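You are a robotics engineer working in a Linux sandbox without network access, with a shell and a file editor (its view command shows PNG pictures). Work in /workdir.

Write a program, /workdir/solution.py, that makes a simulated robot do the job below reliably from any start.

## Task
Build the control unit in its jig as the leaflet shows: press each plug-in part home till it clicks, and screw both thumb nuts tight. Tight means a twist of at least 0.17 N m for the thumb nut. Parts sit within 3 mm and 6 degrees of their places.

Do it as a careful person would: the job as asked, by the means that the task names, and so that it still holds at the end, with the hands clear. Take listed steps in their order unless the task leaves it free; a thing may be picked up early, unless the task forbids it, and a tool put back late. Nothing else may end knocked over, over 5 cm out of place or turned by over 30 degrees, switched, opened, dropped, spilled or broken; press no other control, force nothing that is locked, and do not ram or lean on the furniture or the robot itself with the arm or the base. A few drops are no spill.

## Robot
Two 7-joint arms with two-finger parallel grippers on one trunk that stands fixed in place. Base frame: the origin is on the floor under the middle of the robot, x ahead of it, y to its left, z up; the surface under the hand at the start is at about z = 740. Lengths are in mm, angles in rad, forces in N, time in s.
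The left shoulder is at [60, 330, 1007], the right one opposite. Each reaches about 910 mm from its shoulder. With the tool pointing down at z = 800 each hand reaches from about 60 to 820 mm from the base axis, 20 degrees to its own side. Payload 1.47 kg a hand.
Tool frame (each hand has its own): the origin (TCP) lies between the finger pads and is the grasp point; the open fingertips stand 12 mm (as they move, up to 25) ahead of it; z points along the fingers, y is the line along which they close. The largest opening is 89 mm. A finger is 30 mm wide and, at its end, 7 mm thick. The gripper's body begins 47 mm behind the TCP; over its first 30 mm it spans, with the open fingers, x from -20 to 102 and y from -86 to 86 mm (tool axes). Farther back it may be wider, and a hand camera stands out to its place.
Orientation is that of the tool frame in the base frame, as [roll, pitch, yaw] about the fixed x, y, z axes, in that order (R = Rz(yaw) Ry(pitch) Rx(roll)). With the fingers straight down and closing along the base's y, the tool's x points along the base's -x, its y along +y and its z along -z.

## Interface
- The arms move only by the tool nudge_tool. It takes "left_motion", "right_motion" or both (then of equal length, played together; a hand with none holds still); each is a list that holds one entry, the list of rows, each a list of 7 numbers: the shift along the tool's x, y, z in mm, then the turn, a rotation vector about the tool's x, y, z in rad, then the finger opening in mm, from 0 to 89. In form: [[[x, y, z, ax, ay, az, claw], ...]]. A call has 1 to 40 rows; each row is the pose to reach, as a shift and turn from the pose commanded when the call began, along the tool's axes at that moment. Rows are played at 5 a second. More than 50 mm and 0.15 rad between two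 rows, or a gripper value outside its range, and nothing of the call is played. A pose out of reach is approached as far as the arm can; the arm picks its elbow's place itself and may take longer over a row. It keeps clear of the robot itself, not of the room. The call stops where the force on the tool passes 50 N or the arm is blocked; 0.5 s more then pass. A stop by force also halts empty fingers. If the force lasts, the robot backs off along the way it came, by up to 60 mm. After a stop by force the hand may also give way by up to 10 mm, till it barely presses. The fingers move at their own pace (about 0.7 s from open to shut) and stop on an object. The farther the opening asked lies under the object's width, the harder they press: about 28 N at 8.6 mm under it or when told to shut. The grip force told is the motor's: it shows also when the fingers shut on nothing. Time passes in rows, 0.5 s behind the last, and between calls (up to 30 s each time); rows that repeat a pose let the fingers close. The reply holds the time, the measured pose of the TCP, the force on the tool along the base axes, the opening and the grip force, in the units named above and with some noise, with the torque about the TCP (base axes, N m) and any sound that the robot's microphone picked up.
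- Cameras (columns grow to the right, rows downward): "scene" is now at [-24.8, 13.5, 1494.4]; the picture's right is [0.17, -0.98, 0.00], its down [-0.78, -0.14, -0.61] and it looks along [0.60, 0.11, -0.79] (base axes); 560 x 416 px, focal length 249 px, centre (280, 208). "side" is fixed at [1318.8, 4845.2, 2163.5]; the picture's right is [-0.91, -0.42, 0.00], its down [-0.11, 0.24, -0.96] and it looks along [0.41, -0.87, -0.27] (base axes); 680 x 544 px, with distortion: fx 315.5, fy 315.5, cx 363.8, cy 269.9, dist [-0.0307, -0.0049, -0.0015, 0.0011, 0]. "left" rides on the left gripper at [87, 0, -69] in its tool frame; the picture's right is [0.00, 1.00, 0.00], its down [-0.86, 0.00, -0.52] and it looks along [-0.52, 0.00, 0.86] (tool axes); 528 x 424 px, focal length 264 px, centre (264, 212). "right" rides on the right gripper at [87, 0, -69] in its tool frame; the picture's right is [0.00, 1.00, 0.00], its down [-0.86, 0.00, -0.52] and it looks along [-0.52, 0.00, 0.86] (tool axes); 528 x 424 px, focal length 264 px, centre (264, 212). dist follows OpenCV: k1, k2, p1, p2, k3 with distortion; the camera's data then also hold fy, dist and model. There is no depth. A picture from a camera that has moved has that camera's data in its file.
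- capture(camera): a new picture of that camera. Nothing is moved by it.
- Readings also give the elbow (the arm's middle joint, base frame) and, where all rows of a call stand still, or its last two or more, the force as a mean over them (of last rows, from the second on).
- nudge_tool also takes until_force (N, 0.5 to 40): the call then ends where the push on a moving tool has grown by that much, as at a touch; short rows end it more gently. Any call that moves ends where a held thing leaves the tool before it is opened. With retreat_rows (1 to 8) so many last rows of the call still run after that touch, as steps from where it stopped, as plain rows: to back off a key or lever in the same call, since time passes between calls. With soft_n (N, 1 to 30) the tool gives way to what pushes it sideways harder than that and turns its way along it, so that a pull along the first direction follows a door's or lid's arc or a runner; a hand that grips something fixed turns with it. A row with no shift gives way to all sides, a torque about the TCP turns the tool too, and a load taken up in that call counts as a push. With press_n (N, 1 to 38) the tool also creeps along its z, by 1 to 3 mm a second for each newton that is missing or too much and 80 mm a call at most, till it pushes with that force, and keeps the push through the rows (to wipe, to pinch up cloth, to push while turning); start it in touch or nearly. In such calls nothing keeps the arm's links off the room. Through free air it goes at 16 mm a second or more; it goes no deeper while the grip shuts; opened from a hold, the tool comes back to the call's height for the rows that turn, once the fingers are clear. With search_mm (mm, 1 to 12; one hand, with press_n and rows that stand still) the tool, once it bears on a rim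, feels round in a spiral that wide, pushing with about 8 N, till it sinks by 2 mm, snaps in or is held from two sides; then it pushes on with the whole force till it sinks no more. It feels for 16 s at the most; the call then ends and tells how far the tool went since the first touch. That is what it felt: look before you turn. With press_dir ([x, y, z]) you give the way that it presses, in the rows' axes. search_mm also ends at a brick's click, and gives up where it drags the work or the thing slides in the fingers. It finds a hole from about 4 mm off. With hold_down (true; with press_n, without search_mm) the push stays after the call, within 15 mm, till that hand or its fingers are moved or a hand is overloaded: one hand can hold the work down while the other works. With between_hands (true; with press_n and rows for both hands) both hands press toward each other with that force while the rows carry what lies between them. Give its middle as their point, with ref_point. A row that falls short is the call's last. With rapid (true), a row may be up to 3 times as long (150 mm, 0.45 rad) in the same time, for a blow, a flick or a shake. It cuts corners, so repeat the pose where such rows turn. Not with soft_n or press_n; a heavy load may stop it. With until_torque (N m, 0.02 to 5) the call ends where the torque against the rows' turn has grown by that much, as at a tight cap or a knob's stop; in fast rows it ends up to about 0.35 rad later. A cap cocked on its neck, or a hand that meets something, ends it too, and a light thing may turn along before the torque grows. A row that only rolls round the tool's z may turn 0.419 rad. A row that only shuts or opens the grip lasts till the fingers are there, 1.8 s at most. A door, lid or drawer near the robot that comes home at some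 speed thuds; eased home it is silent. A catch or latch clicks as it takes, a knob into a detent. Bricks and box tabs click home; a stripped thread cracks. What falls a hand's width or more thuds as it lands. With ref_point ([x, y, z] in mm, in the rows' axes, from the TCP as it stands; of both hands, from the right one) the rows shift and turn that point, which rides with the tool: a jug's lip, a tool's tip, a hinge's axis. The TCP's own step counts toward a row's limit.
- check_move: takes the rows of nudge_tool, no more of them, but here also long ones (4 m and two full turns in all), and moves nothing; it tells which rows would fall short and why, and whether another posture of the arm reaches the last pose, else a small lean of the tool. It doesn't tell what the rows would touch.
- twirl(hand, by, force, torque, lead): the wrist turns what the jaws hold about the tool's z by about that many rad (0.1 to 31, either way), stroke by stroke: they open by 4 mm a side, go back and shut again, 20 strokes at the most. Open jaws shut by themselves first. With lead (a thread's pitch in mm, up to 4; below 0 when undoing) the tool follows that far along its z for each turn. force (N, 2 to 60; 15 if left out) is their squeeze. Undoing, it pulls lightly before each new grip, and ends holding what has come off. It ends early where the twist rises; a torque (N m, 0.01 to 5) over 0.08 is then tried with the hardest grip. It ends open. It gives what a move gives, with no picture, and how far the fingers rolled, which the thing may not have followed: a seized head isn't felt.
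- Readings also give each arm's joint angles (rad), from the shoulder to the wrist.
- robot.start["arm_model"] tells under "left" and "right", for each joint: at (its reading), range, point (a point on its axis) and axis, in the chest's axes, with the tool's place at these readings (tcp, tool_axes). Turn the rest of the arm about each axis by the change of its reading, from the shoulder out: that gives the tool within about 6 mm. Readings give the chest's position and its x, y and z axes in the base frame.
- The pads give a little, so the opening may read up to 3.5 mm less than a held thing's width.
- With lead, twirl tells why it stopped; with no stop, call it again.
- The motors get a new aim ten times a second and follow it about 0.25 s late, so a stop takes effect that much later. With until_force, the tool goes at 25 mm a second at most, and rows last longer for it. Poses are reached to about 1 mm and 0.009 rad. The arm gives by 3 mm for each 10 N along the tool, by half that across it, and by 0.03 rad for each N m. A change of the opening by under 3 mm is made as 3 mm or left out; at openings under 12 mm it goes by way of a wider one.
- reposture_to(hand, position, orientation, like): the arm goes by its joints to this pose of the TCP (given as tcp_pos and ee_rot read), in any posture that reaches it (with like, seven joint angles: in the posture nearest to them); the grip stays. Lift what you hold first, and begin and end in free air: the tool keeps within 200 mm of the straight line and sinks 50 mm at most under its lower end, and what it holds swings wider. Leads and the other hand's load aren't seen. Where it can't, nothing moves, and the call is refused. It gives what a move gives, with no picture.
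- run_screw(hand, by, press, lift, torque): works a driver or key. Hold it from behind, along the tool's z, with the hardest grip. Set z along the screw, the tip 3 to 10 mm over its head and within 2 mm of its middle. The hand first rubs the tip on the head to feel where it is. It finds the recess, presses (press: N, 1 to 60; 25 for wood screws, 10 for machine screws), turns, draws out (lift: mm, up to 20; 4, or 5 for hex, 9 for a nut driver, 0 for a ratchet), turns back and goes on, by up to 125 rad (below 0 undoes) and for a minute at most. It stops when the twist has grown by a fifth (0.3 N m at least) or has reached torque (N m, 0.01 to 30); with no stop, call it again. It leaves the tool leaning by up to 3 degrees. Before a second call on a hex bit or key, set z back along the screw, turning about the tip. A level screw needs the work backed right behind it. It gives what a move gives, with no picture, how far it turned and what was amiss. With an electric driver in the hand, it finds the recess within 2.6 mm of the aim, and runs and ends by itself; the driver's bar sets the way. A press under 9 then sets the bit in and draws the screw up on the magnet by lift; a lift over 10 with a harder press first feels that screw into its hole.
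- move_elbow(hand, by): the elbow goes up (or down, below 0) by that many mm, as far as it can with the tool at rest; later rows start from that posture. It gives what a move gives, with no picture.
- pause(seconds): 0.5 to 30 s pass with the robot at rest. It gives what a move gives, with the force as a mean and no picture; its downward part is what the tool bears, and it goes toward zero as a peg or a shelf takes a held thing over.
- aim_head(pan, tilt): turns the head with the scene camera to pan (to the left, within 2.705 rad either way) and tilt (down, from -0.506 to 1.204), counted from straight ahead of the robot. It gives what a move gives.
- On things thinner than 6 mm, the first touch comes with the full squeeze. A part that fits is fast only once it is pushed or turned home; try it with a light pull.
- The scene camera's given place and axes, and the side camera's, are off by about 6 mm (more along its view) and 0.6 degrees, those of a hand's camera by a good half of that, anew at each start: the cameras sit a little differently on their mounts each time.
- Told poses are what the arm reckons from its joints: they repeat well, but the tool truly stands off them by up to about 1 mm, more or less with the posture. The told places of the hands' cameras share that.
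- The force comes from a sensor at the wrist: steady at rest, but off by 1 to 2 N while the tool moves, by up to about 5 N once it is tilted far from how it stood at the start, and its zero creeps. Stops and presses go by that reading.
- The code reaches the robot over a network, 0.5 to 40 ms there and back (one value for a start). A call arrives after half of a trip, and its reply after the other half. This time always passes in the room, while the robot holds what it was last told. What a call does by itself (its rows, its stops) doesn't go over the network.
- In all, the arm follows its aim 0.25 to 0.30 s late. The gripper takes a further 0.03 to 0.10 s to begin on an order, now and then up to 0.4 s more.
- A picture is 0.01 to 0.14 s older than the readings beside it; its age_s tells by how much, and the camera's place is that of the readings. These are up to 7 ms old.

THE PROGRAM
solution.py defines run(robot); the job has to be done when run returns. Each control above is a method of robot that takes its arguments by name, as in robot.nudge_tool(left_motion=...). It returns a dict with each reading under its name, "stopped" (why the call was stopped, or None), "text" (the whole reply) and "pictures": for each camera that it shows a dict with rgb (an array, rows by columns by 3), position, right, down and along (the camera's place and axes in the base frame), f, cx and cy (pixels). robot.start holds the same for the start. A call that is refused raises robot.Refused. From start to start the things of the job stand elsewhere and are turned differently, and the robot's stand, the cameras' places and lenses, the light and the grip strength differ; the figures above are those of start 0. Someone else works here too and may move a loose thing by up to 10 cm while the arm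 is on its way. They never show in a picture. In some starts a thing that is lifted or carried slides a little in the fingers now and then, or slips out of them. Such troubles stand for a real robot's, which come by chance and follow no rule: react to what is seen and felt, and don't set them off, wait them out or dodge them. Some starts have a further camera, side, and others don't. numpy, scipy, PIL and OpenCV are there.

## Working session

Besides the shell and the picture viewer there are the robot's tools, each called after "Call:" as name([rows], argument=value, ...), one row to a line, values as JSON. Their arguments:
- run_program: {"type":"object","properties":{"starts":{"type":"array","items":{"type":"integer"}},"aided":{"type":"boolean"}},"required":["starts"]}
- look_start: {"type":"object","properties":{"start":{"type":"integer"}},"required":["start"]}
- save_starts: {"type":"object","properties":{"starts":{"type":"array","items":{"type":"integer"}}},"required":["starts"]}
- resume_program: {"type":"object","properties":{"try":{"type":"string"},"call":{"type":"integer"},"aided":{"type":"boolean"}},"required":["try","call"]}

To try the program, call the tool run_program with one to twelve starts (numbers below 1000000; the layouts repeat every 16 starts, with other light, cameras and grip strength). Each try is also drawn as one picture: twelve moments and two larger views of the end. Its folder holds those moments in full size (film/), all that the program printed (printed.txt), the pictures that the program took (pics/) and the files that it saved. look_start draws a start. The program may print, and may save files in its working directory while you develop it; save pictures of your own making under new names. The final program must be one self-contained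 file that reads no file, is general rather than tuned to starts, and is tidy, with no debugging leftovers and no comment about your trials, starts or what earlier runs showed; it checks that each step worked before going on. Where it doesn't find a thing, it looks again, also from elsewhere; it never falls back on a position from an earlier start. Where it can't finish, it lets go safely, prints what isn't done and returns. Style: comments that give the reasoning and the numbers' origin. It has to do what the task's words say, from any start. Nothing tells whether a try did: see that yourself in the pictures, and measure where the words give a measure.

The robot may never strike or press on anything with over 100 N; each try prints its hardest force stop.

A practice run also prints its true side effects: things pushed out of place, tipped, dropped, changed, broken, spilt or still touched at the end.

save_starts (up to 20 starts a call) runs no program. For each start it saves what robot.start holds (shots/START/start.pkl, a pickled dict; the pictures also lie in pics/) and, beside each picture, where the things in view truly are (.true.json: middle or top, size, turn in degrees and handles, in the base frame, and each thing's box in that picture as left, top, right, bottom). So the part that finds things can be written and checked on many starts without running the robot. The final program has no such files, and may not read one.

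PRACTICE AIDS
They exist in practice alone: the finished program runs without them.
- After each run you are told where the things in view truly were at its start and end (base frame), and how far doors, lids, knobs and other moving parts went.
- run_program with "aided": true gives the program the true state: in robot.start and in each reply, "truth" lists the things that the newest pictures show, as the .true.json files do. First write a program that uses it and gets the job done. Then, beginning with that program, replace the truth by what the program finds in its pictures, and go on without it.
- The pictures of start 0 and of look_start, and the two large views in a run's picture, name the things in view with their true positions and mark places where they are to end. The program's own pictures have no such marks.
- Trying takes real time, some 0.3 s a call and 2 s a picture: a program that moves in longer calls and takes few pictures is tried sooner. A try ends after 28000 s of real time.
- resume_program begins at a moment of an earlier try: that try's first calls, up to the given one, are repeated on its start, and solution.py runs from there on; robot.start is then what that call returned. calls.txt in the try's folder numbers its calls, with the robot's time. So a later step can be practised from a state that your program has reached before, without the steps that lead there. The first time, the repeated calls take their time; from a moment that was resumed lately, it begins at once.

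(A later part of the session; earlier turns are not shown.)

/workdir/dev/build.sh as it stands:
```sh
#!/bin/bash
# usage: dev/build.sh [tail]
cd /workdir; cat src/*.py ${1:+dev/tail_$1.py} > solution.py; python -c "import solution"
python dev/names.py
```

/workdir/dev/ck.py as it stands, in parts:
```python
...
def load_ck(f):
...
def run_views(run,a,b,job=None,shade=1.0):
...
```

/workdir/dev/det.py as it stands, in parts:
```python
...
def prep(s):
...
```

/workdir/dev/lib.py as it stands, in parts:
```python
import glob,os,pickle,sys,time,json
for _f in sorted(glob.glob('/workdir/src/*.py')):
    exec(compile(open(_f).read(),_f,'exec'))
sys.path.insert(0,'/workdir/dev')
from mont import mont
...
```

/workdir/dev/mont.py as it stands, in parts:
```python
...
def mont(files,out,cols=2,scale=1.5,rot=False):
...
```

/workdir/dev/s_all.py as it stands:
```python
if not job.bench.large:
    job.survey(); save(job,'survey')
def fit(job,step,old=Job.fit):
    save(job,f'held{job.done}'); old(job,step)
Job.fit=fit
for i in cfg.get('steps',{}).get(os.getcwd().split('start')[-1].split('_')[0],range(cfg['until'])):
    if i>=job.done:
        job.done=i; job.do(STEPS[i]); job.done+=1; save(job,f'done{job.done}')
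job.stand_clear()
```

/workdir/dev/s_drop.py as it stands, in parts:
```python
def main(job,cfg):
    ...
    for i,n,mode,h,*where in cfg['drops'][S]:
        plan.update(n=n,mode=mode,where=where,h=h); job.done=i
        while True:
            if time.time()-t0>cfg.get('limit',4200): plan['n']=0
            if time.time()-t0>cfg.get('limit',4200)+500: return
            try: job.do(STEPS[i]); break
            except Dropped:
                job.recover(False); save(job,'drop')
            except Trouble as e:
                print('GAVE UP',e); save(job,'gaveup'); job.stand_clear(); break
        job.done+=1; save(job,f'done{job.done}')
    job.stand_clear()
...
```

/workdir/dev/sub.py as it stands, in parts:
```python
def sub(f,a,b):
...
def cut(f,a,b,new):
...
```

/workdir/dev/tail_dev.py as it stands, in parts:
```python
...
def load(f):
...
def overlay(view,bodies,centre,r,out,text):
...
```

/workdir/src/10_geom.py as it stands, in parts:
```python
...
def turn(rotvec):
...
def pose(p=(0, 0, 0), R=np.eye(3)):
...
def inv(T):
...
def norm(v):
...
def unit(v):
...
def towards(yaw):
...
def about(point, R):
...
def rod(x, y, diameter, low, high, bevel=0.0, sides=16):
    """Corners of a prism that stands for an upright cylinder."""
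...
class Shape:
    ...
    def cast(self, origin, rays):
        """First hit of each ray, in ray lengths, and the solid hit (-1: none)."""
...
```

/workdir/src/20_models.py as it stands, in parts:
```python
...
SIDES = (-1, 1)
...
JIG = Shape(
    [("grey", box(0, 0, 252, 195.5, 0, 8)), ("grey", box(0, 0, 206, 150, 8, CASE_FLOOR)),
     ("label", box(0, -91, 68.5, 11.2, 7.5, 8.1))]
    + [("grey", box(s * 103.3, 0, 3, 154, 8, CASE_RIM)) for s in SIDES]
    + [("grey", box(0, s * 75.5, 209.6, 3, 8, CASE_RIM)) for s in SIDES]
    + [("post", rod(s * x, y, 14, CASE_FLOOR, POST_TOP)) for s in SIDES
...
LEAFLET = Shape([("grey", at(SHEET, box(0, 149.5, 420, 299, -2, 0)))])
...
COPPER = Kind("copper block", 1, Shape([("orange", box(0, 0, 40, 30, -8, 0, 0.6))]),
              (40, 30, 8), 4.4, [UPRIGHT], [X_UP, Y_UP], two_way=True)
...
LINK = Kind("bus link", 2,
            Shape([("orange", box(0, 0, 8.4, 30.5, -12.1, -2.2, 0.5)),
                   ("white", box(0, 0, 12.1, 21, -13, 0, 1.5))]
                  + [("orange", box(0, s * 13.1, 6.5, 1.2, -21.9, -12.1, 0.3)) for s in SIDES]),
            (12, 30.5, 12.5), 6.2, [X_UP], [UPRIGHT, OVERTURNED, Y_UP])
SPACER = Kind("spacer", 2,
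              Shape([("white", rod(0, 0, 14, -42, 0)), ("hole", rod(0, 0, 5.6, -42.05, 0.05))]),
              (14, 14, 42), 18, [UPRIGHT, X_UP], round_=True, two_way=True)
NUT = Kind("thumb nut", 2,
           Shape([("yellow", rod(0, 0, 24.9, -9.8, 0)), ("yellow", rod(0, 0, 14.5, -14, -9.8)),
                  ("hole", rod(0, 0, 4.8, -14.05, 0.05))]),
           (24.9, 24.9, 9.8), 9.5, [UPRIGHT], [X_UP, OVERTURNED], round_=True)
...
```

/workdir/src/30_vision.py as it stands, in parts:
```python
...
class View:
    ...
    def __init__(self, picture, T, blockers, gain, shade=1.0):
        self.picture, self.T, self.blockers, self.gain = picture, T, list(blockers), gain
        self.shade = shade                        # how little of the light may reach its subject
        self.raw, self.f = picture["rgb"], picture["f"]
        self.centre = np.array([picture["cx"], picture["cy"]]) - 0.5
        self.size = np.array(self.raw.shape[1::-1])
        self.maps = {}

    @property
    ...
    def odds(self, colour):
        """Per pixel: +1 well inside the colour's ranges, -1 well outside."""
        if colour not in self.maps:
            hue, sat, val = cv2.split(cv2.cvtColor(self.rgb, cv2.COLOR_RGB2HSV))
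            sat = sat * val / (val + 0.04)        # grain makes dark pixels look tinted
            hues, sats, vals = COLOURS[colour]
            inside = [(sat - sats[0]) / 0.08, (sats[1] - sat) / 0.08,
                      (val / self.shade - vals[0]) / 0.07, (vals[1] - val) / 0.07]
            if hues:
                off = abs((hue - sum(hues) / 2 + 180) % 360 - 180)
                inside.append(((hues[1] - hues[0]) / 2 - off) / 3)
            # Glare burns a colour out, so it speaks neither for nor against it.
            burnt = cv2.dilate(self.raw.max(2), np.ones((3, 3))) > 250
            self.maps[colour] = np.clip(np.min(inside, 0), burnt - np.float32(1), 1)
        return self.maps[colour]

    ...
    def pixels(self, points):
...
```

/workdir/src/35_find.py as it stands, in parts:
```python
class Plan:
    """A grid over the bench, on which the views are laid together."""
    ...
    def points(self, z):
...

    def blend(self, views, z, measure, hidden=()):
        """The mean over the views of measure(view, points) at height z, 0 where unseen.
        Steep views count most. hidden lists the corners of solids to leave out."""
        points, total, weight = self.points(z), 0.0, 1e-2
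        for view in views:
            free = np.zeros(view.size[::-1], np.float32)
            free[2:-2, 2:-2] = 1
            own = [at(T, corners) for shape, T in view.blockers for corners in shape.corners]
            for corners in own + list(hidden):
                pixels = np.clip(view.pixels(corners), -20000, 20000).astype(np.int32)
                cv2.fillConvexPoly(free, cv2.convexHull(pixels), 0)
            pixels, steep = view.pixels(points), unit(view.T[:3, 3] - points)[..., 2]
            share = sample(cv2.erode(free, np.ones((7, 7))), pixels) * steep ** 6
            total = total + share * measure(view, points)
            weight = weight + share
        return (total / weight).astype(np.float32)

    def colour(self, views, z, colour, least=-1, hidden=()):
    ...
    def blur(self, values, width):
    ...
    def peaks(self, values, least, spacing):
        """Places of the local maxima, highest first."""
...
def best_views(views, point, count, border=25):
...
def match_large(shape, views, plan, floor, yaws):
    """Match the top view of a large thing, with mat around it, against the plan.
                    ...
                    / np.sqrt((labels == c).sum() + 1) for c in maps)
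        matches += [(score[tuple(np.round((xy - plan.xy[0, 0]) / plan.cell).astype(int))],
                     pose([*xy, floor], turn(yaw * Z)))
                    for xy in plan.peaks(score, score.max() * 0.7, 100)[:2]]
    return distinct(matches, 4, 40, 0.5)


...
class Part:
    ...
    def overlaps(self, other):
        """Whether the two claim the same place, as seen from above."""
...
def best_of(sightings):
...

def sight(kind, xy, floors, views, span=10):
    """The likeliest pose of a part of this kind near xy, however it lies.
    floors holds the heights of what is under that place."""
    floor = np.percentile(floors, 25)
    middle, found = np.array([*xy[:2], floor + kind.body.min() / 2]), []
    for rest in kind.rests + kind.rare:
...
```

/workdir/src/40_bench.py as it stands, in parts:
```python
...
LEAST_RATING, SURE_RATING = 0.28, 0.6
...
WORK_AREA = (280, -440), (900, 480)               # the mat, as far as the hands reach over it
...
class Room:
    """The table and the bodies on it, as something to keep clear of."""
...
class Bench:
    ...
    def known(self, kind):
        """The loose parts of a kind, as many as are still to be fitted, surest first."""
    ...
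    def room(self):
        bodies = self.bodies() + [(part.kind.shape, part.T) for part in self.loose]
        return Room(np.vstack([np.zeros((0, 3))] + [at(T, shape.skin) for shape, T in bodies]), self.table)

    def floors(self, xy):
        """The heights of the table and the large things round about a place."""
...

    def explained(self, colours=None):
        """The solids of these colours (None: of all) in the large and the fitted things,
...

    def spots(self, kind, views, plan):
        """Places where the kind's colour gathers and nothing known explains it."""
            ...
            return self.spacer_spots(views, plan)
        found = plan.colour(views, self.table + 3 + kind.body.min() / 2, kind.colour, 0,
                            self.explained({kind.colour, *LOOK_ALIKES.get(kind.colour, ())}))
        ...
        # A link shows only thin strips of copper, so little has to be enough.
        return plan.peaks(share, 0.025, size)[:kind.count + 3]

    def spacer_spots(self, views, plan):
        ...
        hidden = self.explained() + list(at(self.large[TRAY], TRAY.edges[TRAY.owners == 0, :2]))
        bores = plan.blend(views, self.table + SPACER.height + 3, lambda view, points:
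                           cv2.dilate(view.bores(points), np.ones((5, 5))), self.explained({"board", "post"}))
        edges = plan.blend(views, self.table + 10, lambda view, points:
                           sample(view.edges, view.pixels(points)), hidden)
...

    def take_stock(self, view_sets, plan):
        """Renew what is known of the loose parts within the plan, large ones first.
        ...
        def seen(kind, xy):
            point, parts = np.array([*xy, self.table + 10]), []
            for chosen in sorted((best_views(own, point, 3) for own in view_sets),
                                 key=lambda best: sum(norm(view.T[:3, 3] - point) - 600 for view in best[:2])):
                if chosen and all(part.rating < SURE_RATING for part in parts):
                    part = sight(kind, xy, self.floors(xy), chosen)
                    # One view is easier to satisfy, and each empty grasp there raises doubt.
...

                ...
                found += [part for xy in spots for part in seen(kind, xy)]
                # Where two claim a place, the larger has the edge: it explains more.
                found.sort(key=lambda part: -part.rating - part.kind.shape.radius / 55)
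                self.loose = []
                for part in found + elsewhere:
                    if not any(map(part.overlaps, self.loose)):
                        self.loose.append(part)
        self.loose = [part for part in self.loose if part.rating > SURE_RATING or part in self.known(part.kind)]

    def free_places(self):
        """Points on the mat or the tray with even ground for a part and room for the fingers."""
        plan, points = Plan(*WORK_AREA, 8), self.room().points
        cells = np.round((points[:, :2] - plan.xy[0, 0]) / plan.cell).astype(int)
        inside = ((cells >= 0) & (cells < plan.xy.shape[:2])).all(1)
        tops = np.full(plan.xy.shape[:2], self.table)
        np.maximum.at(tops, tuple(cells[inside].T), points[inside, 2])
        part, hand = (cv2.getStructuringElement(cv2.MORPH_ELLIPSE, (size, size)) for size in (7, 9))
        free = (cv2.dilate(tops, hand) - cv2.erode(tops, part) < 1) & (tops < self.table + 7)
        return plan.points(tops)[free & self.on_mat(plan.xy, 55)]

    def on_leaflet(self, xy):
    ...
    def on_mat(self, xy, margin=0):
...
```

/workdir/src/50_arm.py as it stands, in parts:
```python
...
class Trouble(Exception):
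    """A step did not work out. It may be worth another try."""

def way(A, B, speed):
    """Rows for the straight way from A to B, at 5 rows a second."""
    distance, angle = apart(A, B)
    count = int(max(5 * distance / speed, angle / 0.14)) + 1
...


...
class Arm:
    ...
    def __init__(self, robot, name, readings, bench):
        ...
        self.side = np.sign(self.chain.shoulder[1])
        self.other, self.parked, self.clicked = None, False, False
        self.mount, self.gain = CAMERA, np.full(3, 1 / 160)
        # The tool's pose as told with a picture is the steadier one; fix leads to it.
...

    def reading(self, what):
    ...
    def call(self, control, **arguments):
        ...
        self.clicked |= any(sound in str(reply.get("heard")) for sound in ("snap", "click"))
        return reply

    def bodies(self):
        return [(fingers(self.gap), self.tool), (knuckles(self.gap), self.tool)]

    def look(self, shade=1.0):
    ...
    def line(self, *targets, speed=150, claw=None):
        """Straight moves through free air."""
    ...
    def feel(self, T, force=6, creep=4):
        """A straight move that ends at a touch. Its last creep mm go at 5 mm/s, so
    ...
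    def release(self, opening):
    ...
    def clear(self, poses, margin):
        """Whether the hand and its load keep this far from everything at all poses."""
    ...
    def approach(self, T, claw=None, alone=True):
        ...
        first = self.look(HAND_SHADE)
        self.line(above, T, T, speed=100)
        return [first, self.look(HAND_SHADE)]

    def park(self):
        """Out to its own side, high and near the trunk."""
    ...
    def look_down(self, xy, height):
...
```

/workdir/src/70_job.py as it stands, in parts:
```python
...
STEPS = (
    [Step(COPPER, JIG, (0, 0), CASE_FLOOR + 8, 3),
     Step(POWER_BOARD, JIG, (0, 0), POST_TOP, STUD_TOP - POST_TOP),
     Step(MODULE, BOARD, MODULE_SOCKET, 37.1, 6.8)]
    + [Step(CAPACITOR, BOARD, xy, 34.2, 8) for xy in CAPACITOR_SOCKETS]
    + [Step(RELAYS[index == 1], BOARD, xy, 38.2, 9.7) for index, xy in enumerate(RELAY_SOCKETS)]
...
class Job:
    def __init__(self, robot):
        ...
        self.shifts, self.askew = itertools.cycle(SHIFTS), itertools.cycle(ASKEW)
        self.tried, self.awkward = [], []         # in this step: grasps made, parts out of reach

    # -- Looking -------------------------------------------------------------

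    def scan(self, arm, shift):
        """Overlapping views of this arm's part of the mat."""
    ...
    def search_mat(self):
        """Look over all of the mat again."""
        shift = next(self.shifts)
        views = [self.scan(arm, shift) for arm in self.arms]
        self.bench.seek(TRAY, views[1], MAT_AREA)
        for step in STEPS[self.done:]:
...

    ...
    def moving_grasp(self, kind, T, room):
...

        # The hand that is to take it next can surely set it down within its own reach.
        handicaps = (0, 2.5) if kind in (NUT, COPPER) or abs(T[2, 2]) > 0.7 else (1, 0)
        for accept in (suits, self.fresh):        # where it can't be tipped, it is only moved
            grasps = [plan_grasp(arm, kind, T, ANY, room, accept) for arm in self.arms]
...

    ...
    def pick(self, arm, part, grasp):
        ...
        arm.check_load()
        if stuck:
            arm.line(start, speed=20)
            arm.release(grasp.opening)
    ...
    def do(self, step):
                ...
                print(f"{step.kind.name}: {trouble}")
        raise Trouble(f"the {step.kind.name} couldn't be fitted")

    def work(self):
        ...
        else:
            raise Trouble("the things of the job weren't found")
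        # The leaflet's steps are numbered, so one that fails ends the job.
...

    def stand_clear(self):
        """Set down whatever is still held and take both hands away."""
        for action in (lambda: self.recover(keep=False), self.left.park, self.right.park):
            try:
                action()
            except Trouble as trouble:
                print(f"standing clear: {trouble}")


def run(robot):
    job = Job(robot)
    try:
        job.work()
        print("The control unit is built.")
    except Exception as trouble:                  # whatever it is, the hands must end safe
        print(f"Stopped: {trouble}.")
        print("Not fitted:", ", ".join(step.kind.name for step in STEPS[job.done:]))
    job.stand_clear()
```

```bash
cd /workdir && for r in 017 018; do dev/tr $r; done | cut -c1-110 | head -120
```

```text
== 017_start48
[130] logic module: the right hand didn't get the logic module
[146] logic module: the right hand didn't get the logic module
[254] capacitor: the right arm stopped: stopped (right hand): the held thing left the tool; the commanded pose
[737] green fuse: the left hand didn't get the green fuse
[755] green fuse: the left hand didn't get the green fuse
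[771] green fuse: the green fuse is no longer where it was
[784] green fuse: the left hand didn't get the green fuse
[800] green fuse: the left hand didn't get the green fuse
[816] green fuse: the left hand didn't get the green fuse
[832] green fuse: the left hand didn't get the green fuse
[849] green fuse: the left hand didn't get the green fuse
== 017_start49
[587] red fuse: the right hand didn't get the red fuse
[936] spacer: it doesn't go down into its place
[969] cover: the left arm stopped: stopped in row 4 (left hand): the arm was blocked; the commanded pose is no
== 017_start50
[175] capacitor: the capacitor is no longer where it was
[418] black relay: the right arm stopped: stopped in row 4 (right hand): the held thing left the tool; the com
[468] black relay: the left arm stopped: stopped in row 2 (left hand): the held thing left the tool; the comma
[468] black relay: no hand can get at the black relay
[534] black relay: it isn't home
[548] black relay: the left arm stopped: stopped in row 3 (left hand): the held thing left the tool; the comma
[601] black relay: the left hand didn't get the black relay
[624] black relay: there is no room to set the black relay down
[624] black relay: there is no room to set the black relay down
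== 017_start51
[576] red fuse: the right hand didn't get the red fuse
[596] red fuse: the right hand didn't get the red fuse
[681] green fuse: the green fuse is no longer where it was
[694] green fuse: the green fuse is no longer where it was
[726] green fuse: the green fuse is no longer where it was
[767] green fuse: the green fuse is no longer where it was
[796] green fuse: the green fuse is no longer where it was
[826] green fuse: the green fuse is no longer where it was
[875] blue fuse: reposture_to was refused: it found no way there; nothing moved
[1054] bus link: it isn't home
[1149] bus link: the left hand didn't get the bus link
[1212] bus link: it isn't home
[1390] thumb nut: the thumb nut is no longer where it was
== 017_start52
[150] logic module: the right arm stopped: stopped (right hand): the held thing left the tool; the commanded p
[457] black relay: the right arm stopped: stopped (left hand): the held thing left the tool; the commanded pos
[530] black relay: the right arm stopped: stopped (right hand): the held thing left the tool; the commanded po
[551] black relay: there is no room to set the black relay down
[551] black relay: there is no room to set the black relay down
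[551] black relay: there is no room to set the black relay down
[551] black relay: there is no room to set the black relay down
[551] black relay: there is no room to set the black relay down
[551] black relay: there is no room to set the black relay down
[551] black relay: there is no room to set the black relay down
== 017_start53
[89] copper block: it doesn't go down into its place
[121] power board: the power board is no longer where it was
[153] power board: it doesn't go down into its place
[312] capacitor: the capacitor is the wrong way round
[381] black relay: the right arm stopped: stopped (right hand): the held thing left the tool; the commanded po
[398] black relay: the left arm stopped: stopped (left hand): the held thing left the tool; the commanded pose
[678] yellow fuse: the right arm stopped: stopped (right hand): the held thing left the tool; the commanded po
[829] green fuse: the left arm stopped: stopped in row 3 (left hand): the held thing left the tool; the comman
[915] blue fuse: the left hand didn't get the blue fuse
[930] blue fuse: the left hand didn't get the blue fuse
[942] blue fuse: the left hand didn't get the blue fuse
[960] blue fuse: the right hand didn't get the blue fuse
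[976] blue fuse: the left hand didn't get the blue fuse
[988] blue fuse: the left hand didn't get the blue fuse
[1005] blue fuse: the right hand didn't get the blue fuse
[1023] blue fuse: the left hand didn't get the blue fuse
== 017_start54
[96] copper block: the left arm stopped: stopped in row 8 (left hand): the held thing left the tool; the comma
[112] copper block: the left hand didn't get the copper block
[142] copper block: it doesn't go down into its place
[180] power board: the left arm stopped: stopped (left hand): the held thing left the tool; the commanded pose
[199] power board: the left arm stopped: stopped in row 4 (left hand): the held thing left the tool; the comma
[240] logic module: the fingers met something on their way to the logic module
[254] logic module: the fingers met something on their way to the logic module
[769] yellow fuse: it isn't home
[851] yellow fuse: it isn't home
[884] yellow fuse: the yellow fuse is no longer where it was
[893] yellow fuse: the yellow fuse is no longer where it was
[994] red fuse: the red fuse is no longer where it was
[1003] red fuse: the red fuse is no longer where it was
[1142] blue fuse: the right hand didn't get the blue fuse
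[1158] blue fuse: the right hand didn't get the blue fuse
[1367] spacer: it doesn't go down into its place
[1378] spacer: it doesn't go down into its place
[1425] thumb nut: the thumb nut is no longer where it was
[1492] thumb nut: the thumb nut is no longer where it was
[1503] thumb nut: the thumb nut is no longer where it was
== 017_start55
[199] capacitor: the right arm stopped: stopped in row 4 (right hand): the held thing left the tool; the comma
[539] yellow fuse: the right hand didn't get the yellow fuse
[551] yellow fuse: the right hand didn't get the yellow fuse
[819] bus link: the left hand didn't get the bus link
[973] cover: the left arm stopped: stopped in row 4 (left hand): the held thing left the tool; the commanded p
== 018_start56
[178] capacitor: the fingers met something on their way to the capacitor
[240] capacitor: the fingers met something on their way to the capacitor
[790] bus link: the bus link is no longer where it was
== 018_start57
[1029] thumb nut: the left hand didn't get the thumb nut
[1055] thumb nut: it doesn't slip onto its stud
[1064] thumb nut: it doesn't slip onto its stud
== 018_start58
[131] copper block: the copper block doesn't come to lie well
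[213] copper block: the copper block doesn't come to lie well
[295] copper block: the copper block doesn't come to lie well
[1018] blue fuse: the left arm stopped: stopped in row 3 (left hand): the held thing left the tool; the comman
[1037] blue fuse: the blue fuse is no longer where it was
[1137] bus link: the left arm stopped: stopped in row 6 (left hand): the held thing left the tool; the command
[1220] bus link: the left hand didn't get the bus link
[1224] bus link: the right arm stopped: stopped in row 7 (right hand): the held thing left the tool; the comma
[1401] thumb nut: the left arm stopped: stopped in row 5 (left hand): the held thing left the tool; the comman
[1460] thumb nut: it isn't home
[1477] thumb nut: the left arm stopped: stopped (left hand): the held thing left the tool; the commanded pose 
[1560] thumb nut: it doesn't slip onto its stud
[1569] thumb nut: it doesn't slip onto its stud
[1578] thumb nut: it doesn't slip onto its stud
[1602] thumb nut: it doesn't slip onto its stud
[1611] thumb nut: it doesn't slip onto its stud
```

```bash
cd /workdir && cp -r src /tmp/src_before_ctx8 && cat > /tmp/e1.py <<'EOF'
import sys; sys.path.insert(0,'/workdir/dev')
from sub import *
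V,F,B,A,J=('/workdir/src/'+f for f in('30_vision.py','35_find.py','40_bench.py','50_arm.py','70_job.py'))
# memory
sub(V,"""        self.maps = {}
""","""        self.maps, self.colours = {}, {}          # what has been worked out from the picture
""")
sub(V,"""        if colour not in self.maps:
""","""        if colour not in self.colours:
            if len(self.colours) > 2:             # no part has more colours, and memory is dear
                del self.colours[next(iter(self.colours))]
""")
sub(V,"""            self.maps[colour] = np.clip(np.min(inside, 0), burnt - np.float32(1), 1)
        return self.maps[colour]""","""            self.colours[colour] = np.clip(np.min(inside, 0), burnt - np.float32(1), 1)
        return self.colours[colour]""")
# relief
sub(F,"""    def blend(self, views""","""    def cells(self, points):
        return np.round((points[..., :2] - self.xy[0, 0]) / self.cell).astype(np.int32)

    def relief(self, bodies, table):
        \"\"\"For each cell, the height of the top of these bodies, or else the table's.\"\"\"
        tops = np.full(self.xy.shape[:2], table)
        for corners in sorted((at(T, corners) for shape, T in bodies for corners in shape.corners),
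                              key=lambda corners: corners[:, 2].max()):
            cv2.fillConvexPoly(tops, cv2.convexHull(self.cells(corners)[:, ::-1].copy()), corners[:, 2].max())
        return tops

    def blend(self, views""")
sub(F,"""        matches += [(score[tuple(np.round((xy - plan.xy[0, 0]) / plan.cell).astype(int))],
                     pose([*xy, floor], turn(yaw * Z)))
""","""        matches += [(score[tuple(plan.cells(xy))], pose([*xy, floor], turn(yaw * Z)))
""")
EOF
python /tmp/e1.py; cat dev/lib.py | head -70; ls runs/019_start78 runs/019_start92 | head -60; dev/sq 019_start78; dev/sq 019_start92 400
```

```text
import glob,os,pickle,sys,time,json
for _f in sorted(glob.glob('/workdir/src/*.py')):
    exec(compile(open(_f).read(),_f,'exec'))
sys.path.insert(0,'/workdir/dev')
from mont import mont
np.set_printoptions(suppress=True,precision=2,linewidth=170)
def told_cam(p): return pose(p['position'],Rotation.from_matrix(np.array([p['right'],p['down'],p['along']]).T).as_matrix())
def told_tool(r,h): return pose(r[h+'_tcp_pos'],Rotation.from_euler('xyz',r[h+'_ee_rot']).as_matrix())
def overlay(view,bodies,centre=None,r=40,out=260,creases=False,gamma=.8,text=None):
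    if centre is None: c=view.size/2; rx,ry=view.size/2; s=out/(2*rx)
    else: c=view.pixels(np.asarray(centre,float)); rx=ry=r; s=out/(2*r)
    M=np.array([[s,0,-(c[0]-rx)*s],[0,s,-(c[1]-ry)*s]])
    im=cv2.warpAffine((255*(view.raw[...,::-1]/255.)**gamma).astype(np.uint8),M,(int(2*rx*s),int(2*ry*s)),flags=cv2.INTER_CUBIC)
    for sh,T in bodies:
        P,_,_=outline(sh,T,view,4/s,creases)
        for u in view.pixels(P):
            x,y=np.round(M@[*u,1]).astype(int)
            if 0<=x<im.shape[1]-1 and 0<=y<im.shape[0]: im[y,x:x+1]=(255,0,255) if im[y,x].mean()>110 else (0,255,0)
    if text: cv2.putText(im,text,(2,11),0,0.38,(0,255,255),1)
    return im
def refine_shape(make,p0,groups,creases=False,its=6,reach=(3,2,2,1.5,1.5,1.5),sig=1.0,verbose=True):
    """make(p)->Shape or func(view); groups: list of [T,views,slack]; joint Gauss-Newton on sizes and poses."""
    names=list(p0); p=np.array([p0[k] for k in names],float); pi=p.copy()
    for it in range(its):
        cache={}
        def shapes(v):
            key=getattr(v,'key',None)
            if key not in cache:
                mk=lambda q:(make(dict(zip(names,q))) if key is None else make(dict(zip(names,q)),key))
                base=mk(p); S=Shape(base); dv=[(np.vstack([c for _,c in mk(p+.01*np.eye(len(p))[i])])-S.points)/.01 for i in range(len(p))]
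                cache[key]=S,np.array(dv)
            return cache[key]
        H=np.eye(len(p))/sig**2; g=-(p-pi)/sig**2; sup=[]
        for G in groups:
            T,views,slack=G[:3]
            F=Fit(shapes(views[0])[0],T,views,slack,(reach[it],reach[it]),2.0,creases); G[0]=T=F.T; sup.append(F.support)
            A=[];B=[];O=[];W=[]
            for v in views:
                S,dv=shapes(v); P,N,own=outline(S,T,v,2.0,creases)
                if len(P)<3: continue
                J,o,w=edge_rows(S,T,v,at(T,S.middle),reach[it],2.0,creases)
                L=at(inv(T),P); a,b=S.edges[:,0],S.edges[:,1]; ab=b-a
                t=np.clip(((L@ab.T)-(a*ab).sum(1))/(ab**2).sum(1),0,1)
                d2=(L**2).sum(1)[:,None]-2*L@a.T+(a**2).sum(1)-2*t*((L@ab.T)-(a*ab).sum(1))+t*t*(ab**2).sum(1)
                d2+=((own[:,None]>=0)&(own[:,None]!=S.owners))*9
                e=d2.argmin(1); t=t[np.arange(len(e)),e][:,None]
                so=np.repeat(np.arange(len(S.corners)),[len(c) for c in S.corners])
                ue,back=np.unique(e,return_inverse=True)
                idx=lambda q:(norm(q[ue][:,None]-S.points)+(so!=S.owners[ue][:,None])).argmin(1)[back]
                D=dv[:,idx(a)]*(1-t)+dv[:,idx(b)]*t
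                A.append(np.einsum('knj,nj->nk',D,J[:,:3]@T[:3,:3]));B.append(J);O.append(o);W.append(w/(1+(o/(.4*reach[it]))**2)**2)
            if not A: continue
            A,B,O,W=map(np.concatenate,(A,B,O,W))
            Hb=np.linalg.inv(B.T@(B*W[:,None])+np.diag(1/np.square(slack))); AB=A.T@(B*W[:,None])
            H+=A.T@(A*W[:,None])-AB@Hb@AB.T; g+=A.T@(W*O)-AB@Hb@(B.T@(W*O))
        p+=np.linalg.solve(H,g)*1.3
    sd=np.sqrt(np.diag(np.linalg.inv(H)))
    if verbose: print(' '.join(f'{k}={v:.2f}'+('?' if s>.25 else '') for k,v,s in zip(names,p,sd)),'| support',np.round(sup,2))
    return dict(zip(names,p))
def load_old(run,ba=False):
    """Views of an early data set, with finger-calibrated cameras."""
    D=pickle.load(open(f'/workdir/runs/{run}/data.pkl','rb')); V=[]; gaps={}
    pics=[e for e in D['pics'] if e['cam']!='scene']
    for h in ('left','right'):
        for e,g in zip([e for e in pics if e['cam']==h and e['tag']=='finger'],(88.9,60.1,29.9,12.1)): e['g']=g
    for e in pics: e.setdefault('g',e['read'].get(e['cam']+'_finger_gap',60.1))
    for k,h in enumerate(('left','right')):
        E=[e for e in pics if e['cam']==h]; M=CAMERA
        if ba: d=pickle.load(open(f'/workdir/runs/{run}/ba.pkl','rb'))[0]; M=CAMERA@pose(d[k,:3],turn(d[k,3:6]))
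        C=E[:6] if 'small' not in E[0]['tag'] else E[-6:]
runs/019_start78:
calls.txt
ck_103_held15.pkl
ck_115_done16.pkl
ck_128_held16.pkl
ck_140_done17.pkl
ck_154_held17.pkl
ck_166_done18.pkl
ck_185_drop.pkl
ck_214_drop.pkl
ck_3187_gaveup.pkl
ck_3190_done19.pkl
ck_61_survey.pkl
ck_76_held1.pkl
ck_90_done2.pkl
film
film.png
log.txt
pics
printed.txt
replies.txt
solution.py
texts.txt
truth.txt
v

runs/019_start92:
calls.txt
ck_102_done2.pkl
ck_155_held12.pkl
ck_170_done13.pkl
ck_190_drop.pkl
ck_206_drop.pkl
ck_224_drop.pkl
ck_251_drop.pkl
ck_289_drop.pkl
ck_324_drop.pkl
ck_3325_gaveup.pkl
ck_3326_done11.pkl
ck_345_drop.pkl
ck_365_drop.pkl
ck_412_held9.pkl
ck_429_done10.pkl
ck_450_drop.pkl
ck_466_drop.pkl
ck_486_drop.pkl
ck_506_drop.pkl
ck_61_survey.pkl
ck_76_held1.pkl
ck_90_held1.pkl
film
film.png
log.txt
pics
printed.txt
replies.txt
solution.py
texts.txt
truth.txt
v
73l c1.26 r0.75 f0.0@6.99 after power board 0.5 [0.8 3. 0. ] 100l c2.04 r1.08 f0.0@26.02 after spacer 0.71 [-0.8 -0.2 0. ] 125l c2.04 r1.24 f0.0@25.75 after spacer 0.7 [-0.5 0.2 0. ] 151l c2.36 r0.63 f0.0@45.55 after cover 0.75 [ 0.5 0. -0. ] 176l c1.35 r0.62 f0.0@6.33 
184 DROP thumb nut near: 201l c1.47 r0.7 f0.0@6.23 
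213 DROP thumb nut jig: !no thumb nut was found !no thumb nut was found !no thumb nut was found !no thumb nut was found !no thumb nut was found !no thumb nut was found !no thumb nut was found !no thumb nut was found !no thumb nut was found !no thumb nut was found !no thumb nut was found !no thumb nut was found !no thumb nut was found !no thumb nut was found GAVE UP the thumb nut couldn't be fitted real 7113.928729057312 
408l c0 r0.66 f0.0@103.87 pressed -1.06 True 442r c1.76 r0.82 f1.54@5.22 
450 DROP red fuse tray: 460r c5.13 r0.82 f0.0@5.18 
466 DROP red fuse tray: 478r c5.04 r0.86 f0.0@4.99 
486 DROP red fuse tray: 498r c8.53 r0.66 f0.0@5.18 
506 DROP red fuse tray: !no red fuse was found !no red fuse was found !no red fuse was found !no red fuse was found !no red fuse was found !no red fuse was found !no red fuse was found !no red fuse was found !no red fuse was found !no red fuse was found !no red fuse was found !no red fuse was found !no red fuse was found !no red fuse was found GAVE UP the red fuse couldn't be fitted real 7457.876247406006 
```

```bash
cd /workdir && cat > /tmp/e2.py <<'EOF'
import sys; sys.path.insert(0,'/workdir/dev')
from sub import *
V,F,B,A,J=('/workdir/src/'+f for f in('30_vision.py','35_find.py','40_bench.py','50_arm.py','70_job.py'))
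cut(B,"    def floors(self, xy):","    def explained(",'''    def floors(self, xy, sizes=(16, 30, 44)):
        """The heights of the table, the large and the fitted things on rings round a place."""
        around = np.vstack([rod(*xy[:2], size, self.table, self.table) for size in sizes])
        eye, tops = around.mean(0) + 1000 * Z, np.zeros(len(around))
        for shape, T in self.bodies():
            depth = shape.cast(at(inv(T), eye), (around - eye) @ T[:3, :3])[0]
            tops = np.maximum(tops, 1000 * (1 - depth))
        return self.table + tops

    def ground(self, plan):
        """All over a plan, the height at which a part could lie: on what is 10 mm wide or more."""
        tops = plan.relief([body for body in self.bodies() if body[0] is not LEAFLET], self.table)
        return cv2.morphologyEx(tops, cv2.MORPH_OPEN, np.ones((5, 5)))

''')
sub(B,"plan.colour(views, self.table + 3 + kind.body.min() / 2, kind.colour, 0,","plan.colour(views, self.ground(plan) + kind.body.min() / 2, kind.colour, 0,")
sub(B,"""        bores = plan.blend(views, self.table + SPACER.height + 3, lambda view, points:""","""        bores = plan.blend(views, self.ground(plan) + SPACER.height, lambda view, points:""")
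sub(B,"""        edges = plan.blend(views, self.table + 10, lambda view, points:""","""        edges = plan.blend(views, self.ground(plan) + 7, lambda view, points:""")
sub(B,"""            point, parts = np.array([*xy, self.table + 10]), []
""","""            # It lies on what is round about, or else on something narrow right under it.
            floors, parts = self.floors(xy), []
            low, under = np.percentile(floors, 25), np.median(self.floors(xy, [8]))
            levels, point = [low] + [under] * int(under > low + 12), np.array([*xy, low + 8])
""")
sub(B,"part = sight(kind, xy, self.floors(xy), chosen)","part = best_of(sight(kind, xy, floor, floors, chosen) for floor in levels)")
cut(B,"        plan, points = Plan(*WORK_AREA, 8), self.room().points","        part, hand =",'''        plan = Plan(*WORK_AREA, 8)
        tops = plan.relief(self.bodies(loose=True), self.table)
''')
sub(B,"""    def bodies(self):
        return [*self.large.items(), *self.fitted]
""","""    def bodies(self, loose=False):
        return [*self.large.items(), *self.fitted, *((part.kind.shape, part.T) for part in self.loose if loose)]
""")
sub(B,"""        bodies = self.bodies() + [(part.kind.shape, part.T) for part in self.loose]
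        return Room(np.vstack([np.zeros((0, 3))] + [at(T, shape.skin) for shape, T in bodies]), self.table)
""","""        skins = [at(T, shape.skin) for shape, T in self.bodies(loose=True)]
        return Room(np.vstack([np.zeros((0, 3))] + skins), self.table)
""")
sub(F,'''def sight(kind, xy, floors, views, span=10):
    """The likeliest pose of a part of this kind near xy, however it lies.
    floors holds the heights of what is under that place."""
    floor = np.percentile(floors, 25)
''','''def sight(kind, xy, floor, floors, views, span=10):
    """The likeliest pose of a part of this kind on this floor near xy, however it lies.
    floors holds the heights of what is round about."""
''')
EOF
python /tmp/e2.py; dev/build.sh dev; cat > /tmp/t1.py <<'EOF'
import sys; sys.path.insert(0,'/workdir/dev')
from ck import *
import resource
def truth(run,n,name):
    out={}
    for l in open(f'/workdir/runs/{run}/truth.txt'):
        k=int(l.split()[0])
        if k>n: break
        for t in json.loads(l.split(' ',1)[1]):
            if name in t['name']: out[t['name']]=(k,t['centre'],t.get('tilt'))
    return out
for run,ck,a,name in (('019_start78','ck_214*',215,'thumb nut'),('019_start92','ck_506*',507,'red fuse')):
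    job=load_ck(run+'/'+ck); V=run_views(run,a,a+170,job); print([ (v.n,v.h[0]) for v in V][:20]); print(truth(run,a+170,name))
    b=job.bench; i=[k for k in range(len(V)) if [v.h for v in V[k:k+15]]==['left']*9+['right']*6]
    for k in i[:3]:
        t=time.time(); b.take_stock([V[k:k+9],V[k+9:k+15]],Plan(*WORK_AREA,2))
        print(round(time.time()-t),[(p.middle,round(p.rating,2),p.T[2,2].round(2)) for p in b.loose if p.kind.name==name], len(b.loose))
        for v in V: v.maps.clear(); v.colours.clear()
print(resource.getrusage(0).ru_maxrss/1e3)
EOF
python /tmp/t1.py
```

```text
[(218, 'l'), (220, 'l'), (222, 'l'), (224, 'l'), (228, 'l'), (230, 'l'), (232, 'l'), (234, 'l'), (236, 'l'), (238, 'l'), (240, 'l'), (242, 'l'), (244, 'l'), (249, 'r'), (251, 'r'), (253, 'r'), (255, 'r'), (257, 'r'), (259, 'r'), (263, 'l')]
{'thumb nut': (385, [537.0, 281.0, 819.0], 90)}
13 [(array([536.66, 281.03, 820.36]), np.float64(0.7), np.float64(-0.0)), (array([561.72, 398.44, 815.05]), np.float64(0.69), np.float64(1.0))] 16
14 [(array([561.33, 398.43, 814.99]), np.float64(0.64), np.float64(1.0)), (array([537.15, 280.88, 820.66]), np.float64(0.49), np.float64(0.0))] 16
14 [(array([561.77, 398.37, 814.9 ]), np.float64(0.77), np.float64(1.0)), (array([536.45, 280.89, 820.33]), np.float64(0.69), np.float64(0.0))] 16
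[(508, 'r'), (510, 'r'), (515, 'l'), (517, 'l'), (520, 'l'), (522, 'l'), (524, 'l'), (527, 'l'), (529, 'l'), (531, 'l'), (533, 'l'), (538, 'r'), (540, 'r'), (542, 'r'), (544, 'r'), (546, 'r'), (548, 'r'), (551, 'l'), (553, 'l'), (555, 'l')]
{'red fuse': (676, [514.0, -67.0, 784.0], 180)}
14 [] 15
13 [] 16
13 [] 15
305.988
```

```bash
cd /workdir && ls /tmp/large*.pkl | wc -l; cp /tmp/det.pkl /tmp/det_old.pkl; timeout 550 python dev/det.py 2>&1 | cut -c1-400
```

```text
16
time 168.43113780021667 286 missed [(42, 'bus link', [785.0, 110.0, 746.0]), (45, 'bus link', [425.0, -315.0, 746.0])] short [(42, 'bus link'), (45, 'bus link')]
logic module 16 good [0.5  0.56 0.62] extra 0 [] tilt off 0
black relay 48 good [0.49 0.57 0.72] extra 0 [] tilt off 0
orange relay 16 good [0.57 0.64 0.73] extra 0 [] tilt off 0
copper block 16 good [0.62 0.64 0.74] extra 0 [] tilt off 0
capacitor 32 good [0.58 0.61 0.69] extra 0 [] tilt off 0
thumb nut 32 good [0.4  0.41 0.63] extra 0 [] tilt off 1
bus link 30 good [0.39 0.44 0.55] extra 0 [] tilt off 1
yellow fuse 16 good [0.64 0.65 0.73] extra 0 [] tilt off 0
red fuse 16 good [0.47 0.62 0.7 ] extra 0 [] tilt off 0
green fuse 16 good [0.41 0.43 0.51] extra 0 [] tilt off 1
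blue fuse 16 good [0.45 0.47 0.65] extra 0 [] tilt off 0
spacer 32 good [0.64 0.72 1.01] extra 0 [] tilt off 0
```

```bash
cd /workdir && cat > /tmp/t2.py <<'EOF'
import sys; sys.path.insert(0,'/workdir/dev')
from det import *
old=pickle.load(open('/tmp/det_old.pkl','rb')); print(len(old),[(o['s'],o['mid'],round(o['r'],2)) for o in old if o['k']=='bus link' and o['s'] in(42,45)])
ims=[]
for s,p in ((42,[785,110,746]),(45,[425,-315,746])):
    D,V,b=prep(s); plan=Plan((280,-440),(900,480),2); views=V['left']+V['right']
    b.take_stock([V['left'],V['right']],plan)
    print(s,b.spots(LINK,views,plan))
    found=plan.colour(views,b.ground(plan)+6,'orange',0,b.explained({'orange'})); sh=plan.blur(found,.6*19.5); print(sh[tuple(plan.cells(np.array(p)))])
    for h in V:
        c=best_views(V[h],np.array(p,float),3)
        if c:
            S=sight(LINK,np.array(p[:2],float),740,b.floors(np.array(p[:2],float)),c); print(h,len(c),S.rating,S.middle)
            ims+=[overlay(v,[],S.middle,28,200,text=f'{s}{h}') for v in c]
mont(ims,'/workdir/v/a.png',5,1)
EOF
python /tmp/t2.py
```

```text
317 [(42, array([784.18, 116.78, 750.95]), np.float64(0.71)), (42, array([ 562.38, -171.1 ,  752.15]), np.float64(0.39)), (45, array([ 657.76, -159.16,  746.17]), np.float64(0.6)), (45, array([ 421.79, -315.29,  748.9 ]), np.float64(0.48))]
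42 [array([ 554, -168]), array([776, 116])]
0.051618703
left 1 0.8473738554774807 [784.24 116.62 750.95]
right 1 0.5883367632907005 [785.12 112.22 746.07]
leaf 2 0.7436880784698952 [783.95 112.42 746.03]
45 []
0.020742714
right 3 0.483513321892914 [ 421.78 -315.26  748.95]
```

View /workdir/v/a.png

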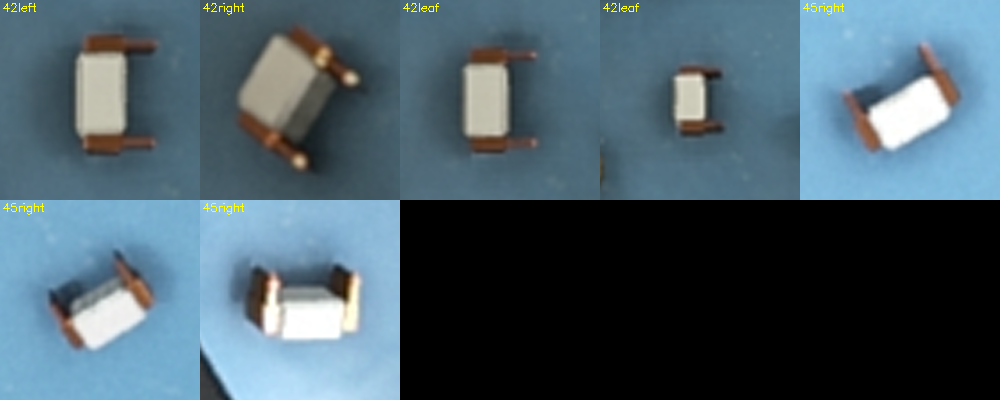

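```bash
cd /workdir && cat > /tmp/t2.py <<'EOF'
import sys; sys.path.insert(0,'/workdir/dev')
from det import *
D,V,b=prep(42); xy=np.array([776.,116]); print(b.floors(xy).round(),b.on_leaflet(xy),b.on_mat(xy),at(inv(b.large[LEAFLET]),[*xy,740]))
for h in ('left','right'):
    c=best_views(V[h],np.array([*xy,748]),3); print(h,len(c),[v.pixels(np.array([*xy,748])) for v in c])
    if c:
        S=sight(LINK,xy,740,b.floors(xy),c); print(S.rating,S.middle)
EOF
python /tmp/t2.py
```

```text
[740. 740. 740. 740. 740. 740. 740. 740. 740. 740. 740. 740. 740. 740. 740. 740. 740. 740. 740. 740. 740. 740. 740. 740. 740. 740. 740. 740. 740. 740. 740. 740. 740.
 740. 740. 740. 740. 740. 740. 740. 740. 740. 740. 740. 740. 740. 740. 740.] False True [-62.39 -77.66  -0.  ]
left 2 [array([273.86, 119.59]), array([500.34, 136.9 ])]
0.5870349595009021 [784.81 111.24 746.12]
right 1 [array([110.64,  58.98])]
0.5820685486109632 [785.17 112.25 746.06]
```

```bash
cd /workdir && cat > /tmp/e3.py <<'EOF'
import sys; sys.path.insert(0,'/workdir/dev')
from sub import *
V,F,B,A,J=('/workdir/src/'+f for f in('30_vision.py','35_find.py','40_bench.py','50_arm.py','70_job.py'))
cut(B,"                # Where two claim a place, the larger","    def free_places(",'''                # Where two claim a place, the larger has the edge: it explains more.
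                found.sort(key=lambda part: -part.rating - part.kind.shape.radius / 55)
                self.believe(found + elsewhere)

    def believe(self, claims):
        """Of the claims to one place the first holds, unless it is weak and there are
        enough better ones of its kind."""
        self.loose = []
        for part in claims:
            if not any(map(part.overlaps, self.loose)):
                self.loose.append(part)
        surplus = [part for part in self.loose if part not in self.known(part.kind) and (
            part.rating < SURE_RATING or any(other.kind is not part.kind and part.overlaps(other)
                                             for other in claims))]
        if surplus:
            self.believe([part for part in claims if part not in surplus])

''')
sub(B,"plan.peaks(share, 0.025, size)","plan.peaks(share, 0.012 if kind is LINK else 0.025, size)")
EOF
python /tmp/e3.py; dev/build.sh dev; timeout 550 python dev/det.py 2>&1 | cut -c1-400
```

```text
time 161.891184091568 288 missed [] short []
logic module 16 good [0.5  0.56 0.62] extra 0 [] tilt off 0
black relay 48 good [0.49 0.57 0.72] extra 0 [] tilt off 0
orange relay 16 good [0.57 0.64 0.73] extra 0 [] tilt off 0
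copper block 16 good [0.62 0.64 0.74] extra 0 [] tilt off 0
capacitor 32 good [0.58 0.61 0.69] extra 0 [] tilt off 0
thumb nut 32 good [0.4  0.41 0.63] extra 0 [] tilt off 1
bus link 32 good [0.39 0.44 0.55] extra 0 [] tilt off 1
yellow fuse 16 good [0.64 0.65 0.73] extra 0 [] tilt off 0
red fuse 16 good [0.47 0.62 0.7 ] extra 0 [] tilt off 0
green fuse 16 good [0.41 0.43 0.51] extra 0 [] tilt off 1
blue fuse 16 good [0.45 0.47 0.65] extra 0 [] tilt off 0
spacer 32 good [0.64 0.72 1.01] extra 0 [] tilt off 0
```

```bash
cd /workdir && cat > /tmp/e4.py <<'EOF'
import sys; sys.path.insert(0,'/workdir/dev')
from sub import *
V,F,B,A,J=('/workdir/src/'+f for f in('30_vision.py','35_find.py','40_bench.py','50_arm.py','70_job.py'))
sub(A,'''

def way(A, B, speed):''','''

class Failure(Exception):
    """The job can't go on."""


def way(A, B, speed):''')
sub(A,"""        self.other, self.parked, self.clicked = None, False, False
""","""        self.other, self.parked, self.clicked, self.knocks = None, False, False, 0
        self.idle = np.zeros(3)                   # the force read in free air, near the present pose
""")
sub(A,"""        return reply

    def bodies(self):""","""        self.knocks += any(words in str(reply["stopped"]) for words in ("its limit", "blocked"))
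        return reply

    def bodies(self):""")
sub(A,"""        self.line(above, T, T, speed=100)
""","""        self.line(above, T, T, speed=100)
        self.idle = self.reading("contact_force")
""")
sub(J,"""        if stuck:
            arm.line(start, speed=20)""","""        # The copper block weighs 0.9 N, the other small parts next to nothing. More than that
        # and the sensor's error means that the fingers have caught the board or the tray, too.
        most = np.inf if part.kind.large else 3.5 if part.kind is COPPER else 1.8
        if stuck or norm(arm.reading("contact_force") - arm.idle) > most:
            arm.line(start, speed=20)""")
sub(J,"""        handicaps = (0, 2.5) if kind in (NUT, COPPER) or abs(T[2, 2]) > 0.7 else (1, 0)
""","""        left_next = kind in (NUT, COPPER) or abs(T[2, 2]) > 0.7
        handicaps = np.multiply((0, 2.5) if left_next else (1, 0), 1 + 2 * len(self.tried))
""")
sub(J,"""        self.tried, self.awkward = [], []         # in this step: grasps made, parts out of reach
""","""        self.tried, self.awkward = [], []         # in this step: grasps made, parts out of reach
        self.searches = 0                         # and looks over all of the mat
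""")
sub(J,'''        """Look over all of the mat again."""
        shift = next(self.shifts)
        views = [self.scan(arm, shift) for arm in self.arms]
''','''        """Look over all of the mat again, and into the unit."""
        self.searches += 1
        if self.searches > 8:
            raise Failure(f"no {STEPS[self.done].kind.name} was found")
        shift, across = next(self.shifts), towards(2 * next(self.askew))
        unit_views = [self.left.look_down(self.bench.large[JIG][:3, 3] + side * 60 * across, 250)
                      for side in SIDES]
        views = [unit_views + self.scan(self.left, shift), self.scan(self.right, shift)]
''')
sub(J,"""        self.tried, self.awkward = [], []
        for attempt in range(14):
            try:""","""        self.tried, self.awkward, self.searches = [], [], 0
        self.left.knocks = self.right.knocks = 0
        for attempt in range(14):
            if self.left.knocks + self.right.knocks > 2:
                raise Failure("the arms keep meeting something that wasn't seen")
            try:""")
sub(J,"""        raise Trouble(f"the {step.kind.name} couldn't be fitted")""","""        raise Failure(f"the {step.kind.name} couldn't be fitted")""")
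sub(J,"""            raise Trouble("the things of the job weren't found")""","""            raise Failure("the things of the job weren't found")""")
cut(J,"    def stand_clear(self):","def run(robot):",'''    def stand_clear(self):
        """Set down whatever is still held, if need be right where it is, and take both hands away."""
        def unload(arm):
            if arm.load:
                arm.feel(pose(-150 * Z) @ arm.goal, 3)
                arm.release(arm.gap + 14)
                arm.feel(pose(30 * Z) @ arm.goal, 20, 0)
            arm.park()

        for action, argument in ((self.recover, False), (unload, self.left), (unload, self.right)):
            try:
                action(argument)
            except Trouble as trouble:
                print(f"standing clear: {trouble}")


''')
sub('/workdir/dev/s_drop.py',"except Trouble as e:","except (Trouble,Failure) as e:")
EOF
python /tmp/e4.py; dev/build.sh dev; grep -n "capture" runs/019_start92/texts.txt | head -2; grep -c . runs/019_start92/texts.txt; python - <<'EOF'
import pickle
d=pickle.load(open('/workdir/shots/0/start.pkl','rb')); print([k for k in d])
EOF
```

```text
4701
['stopped', 'text', 'time_s', 'left_tcp_pos', 'left_ee_rot', 'left_contact_force', 'left_torque', 'left_finger_gap', 'left_grasp_force', 'left_joint angles', 'left_elbow', 'right_tcp_pos', 'right_ee_rot', 'right_contact_force', 'right_torque', 'right_finger_gap', 'right_grasp_force', 'right_joint angles', 'right_elbow', 'chest position', 'chest axes', 'head pan, tilt', 'pictures', 'arm_model']
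```

```bash
cd /workdir && sed -i 's/words in str(reply\["stopped"\])/words in str(reply.get("stopped"))/' src/50_arm.py && sed -i 's/self.searches > 8/self.searches > 12/' src/70_job.py && echo '{"script":"s_all.py","until":20}' > dev/cfg.json && dev/build.sh dev
```

```text
(no output)
```

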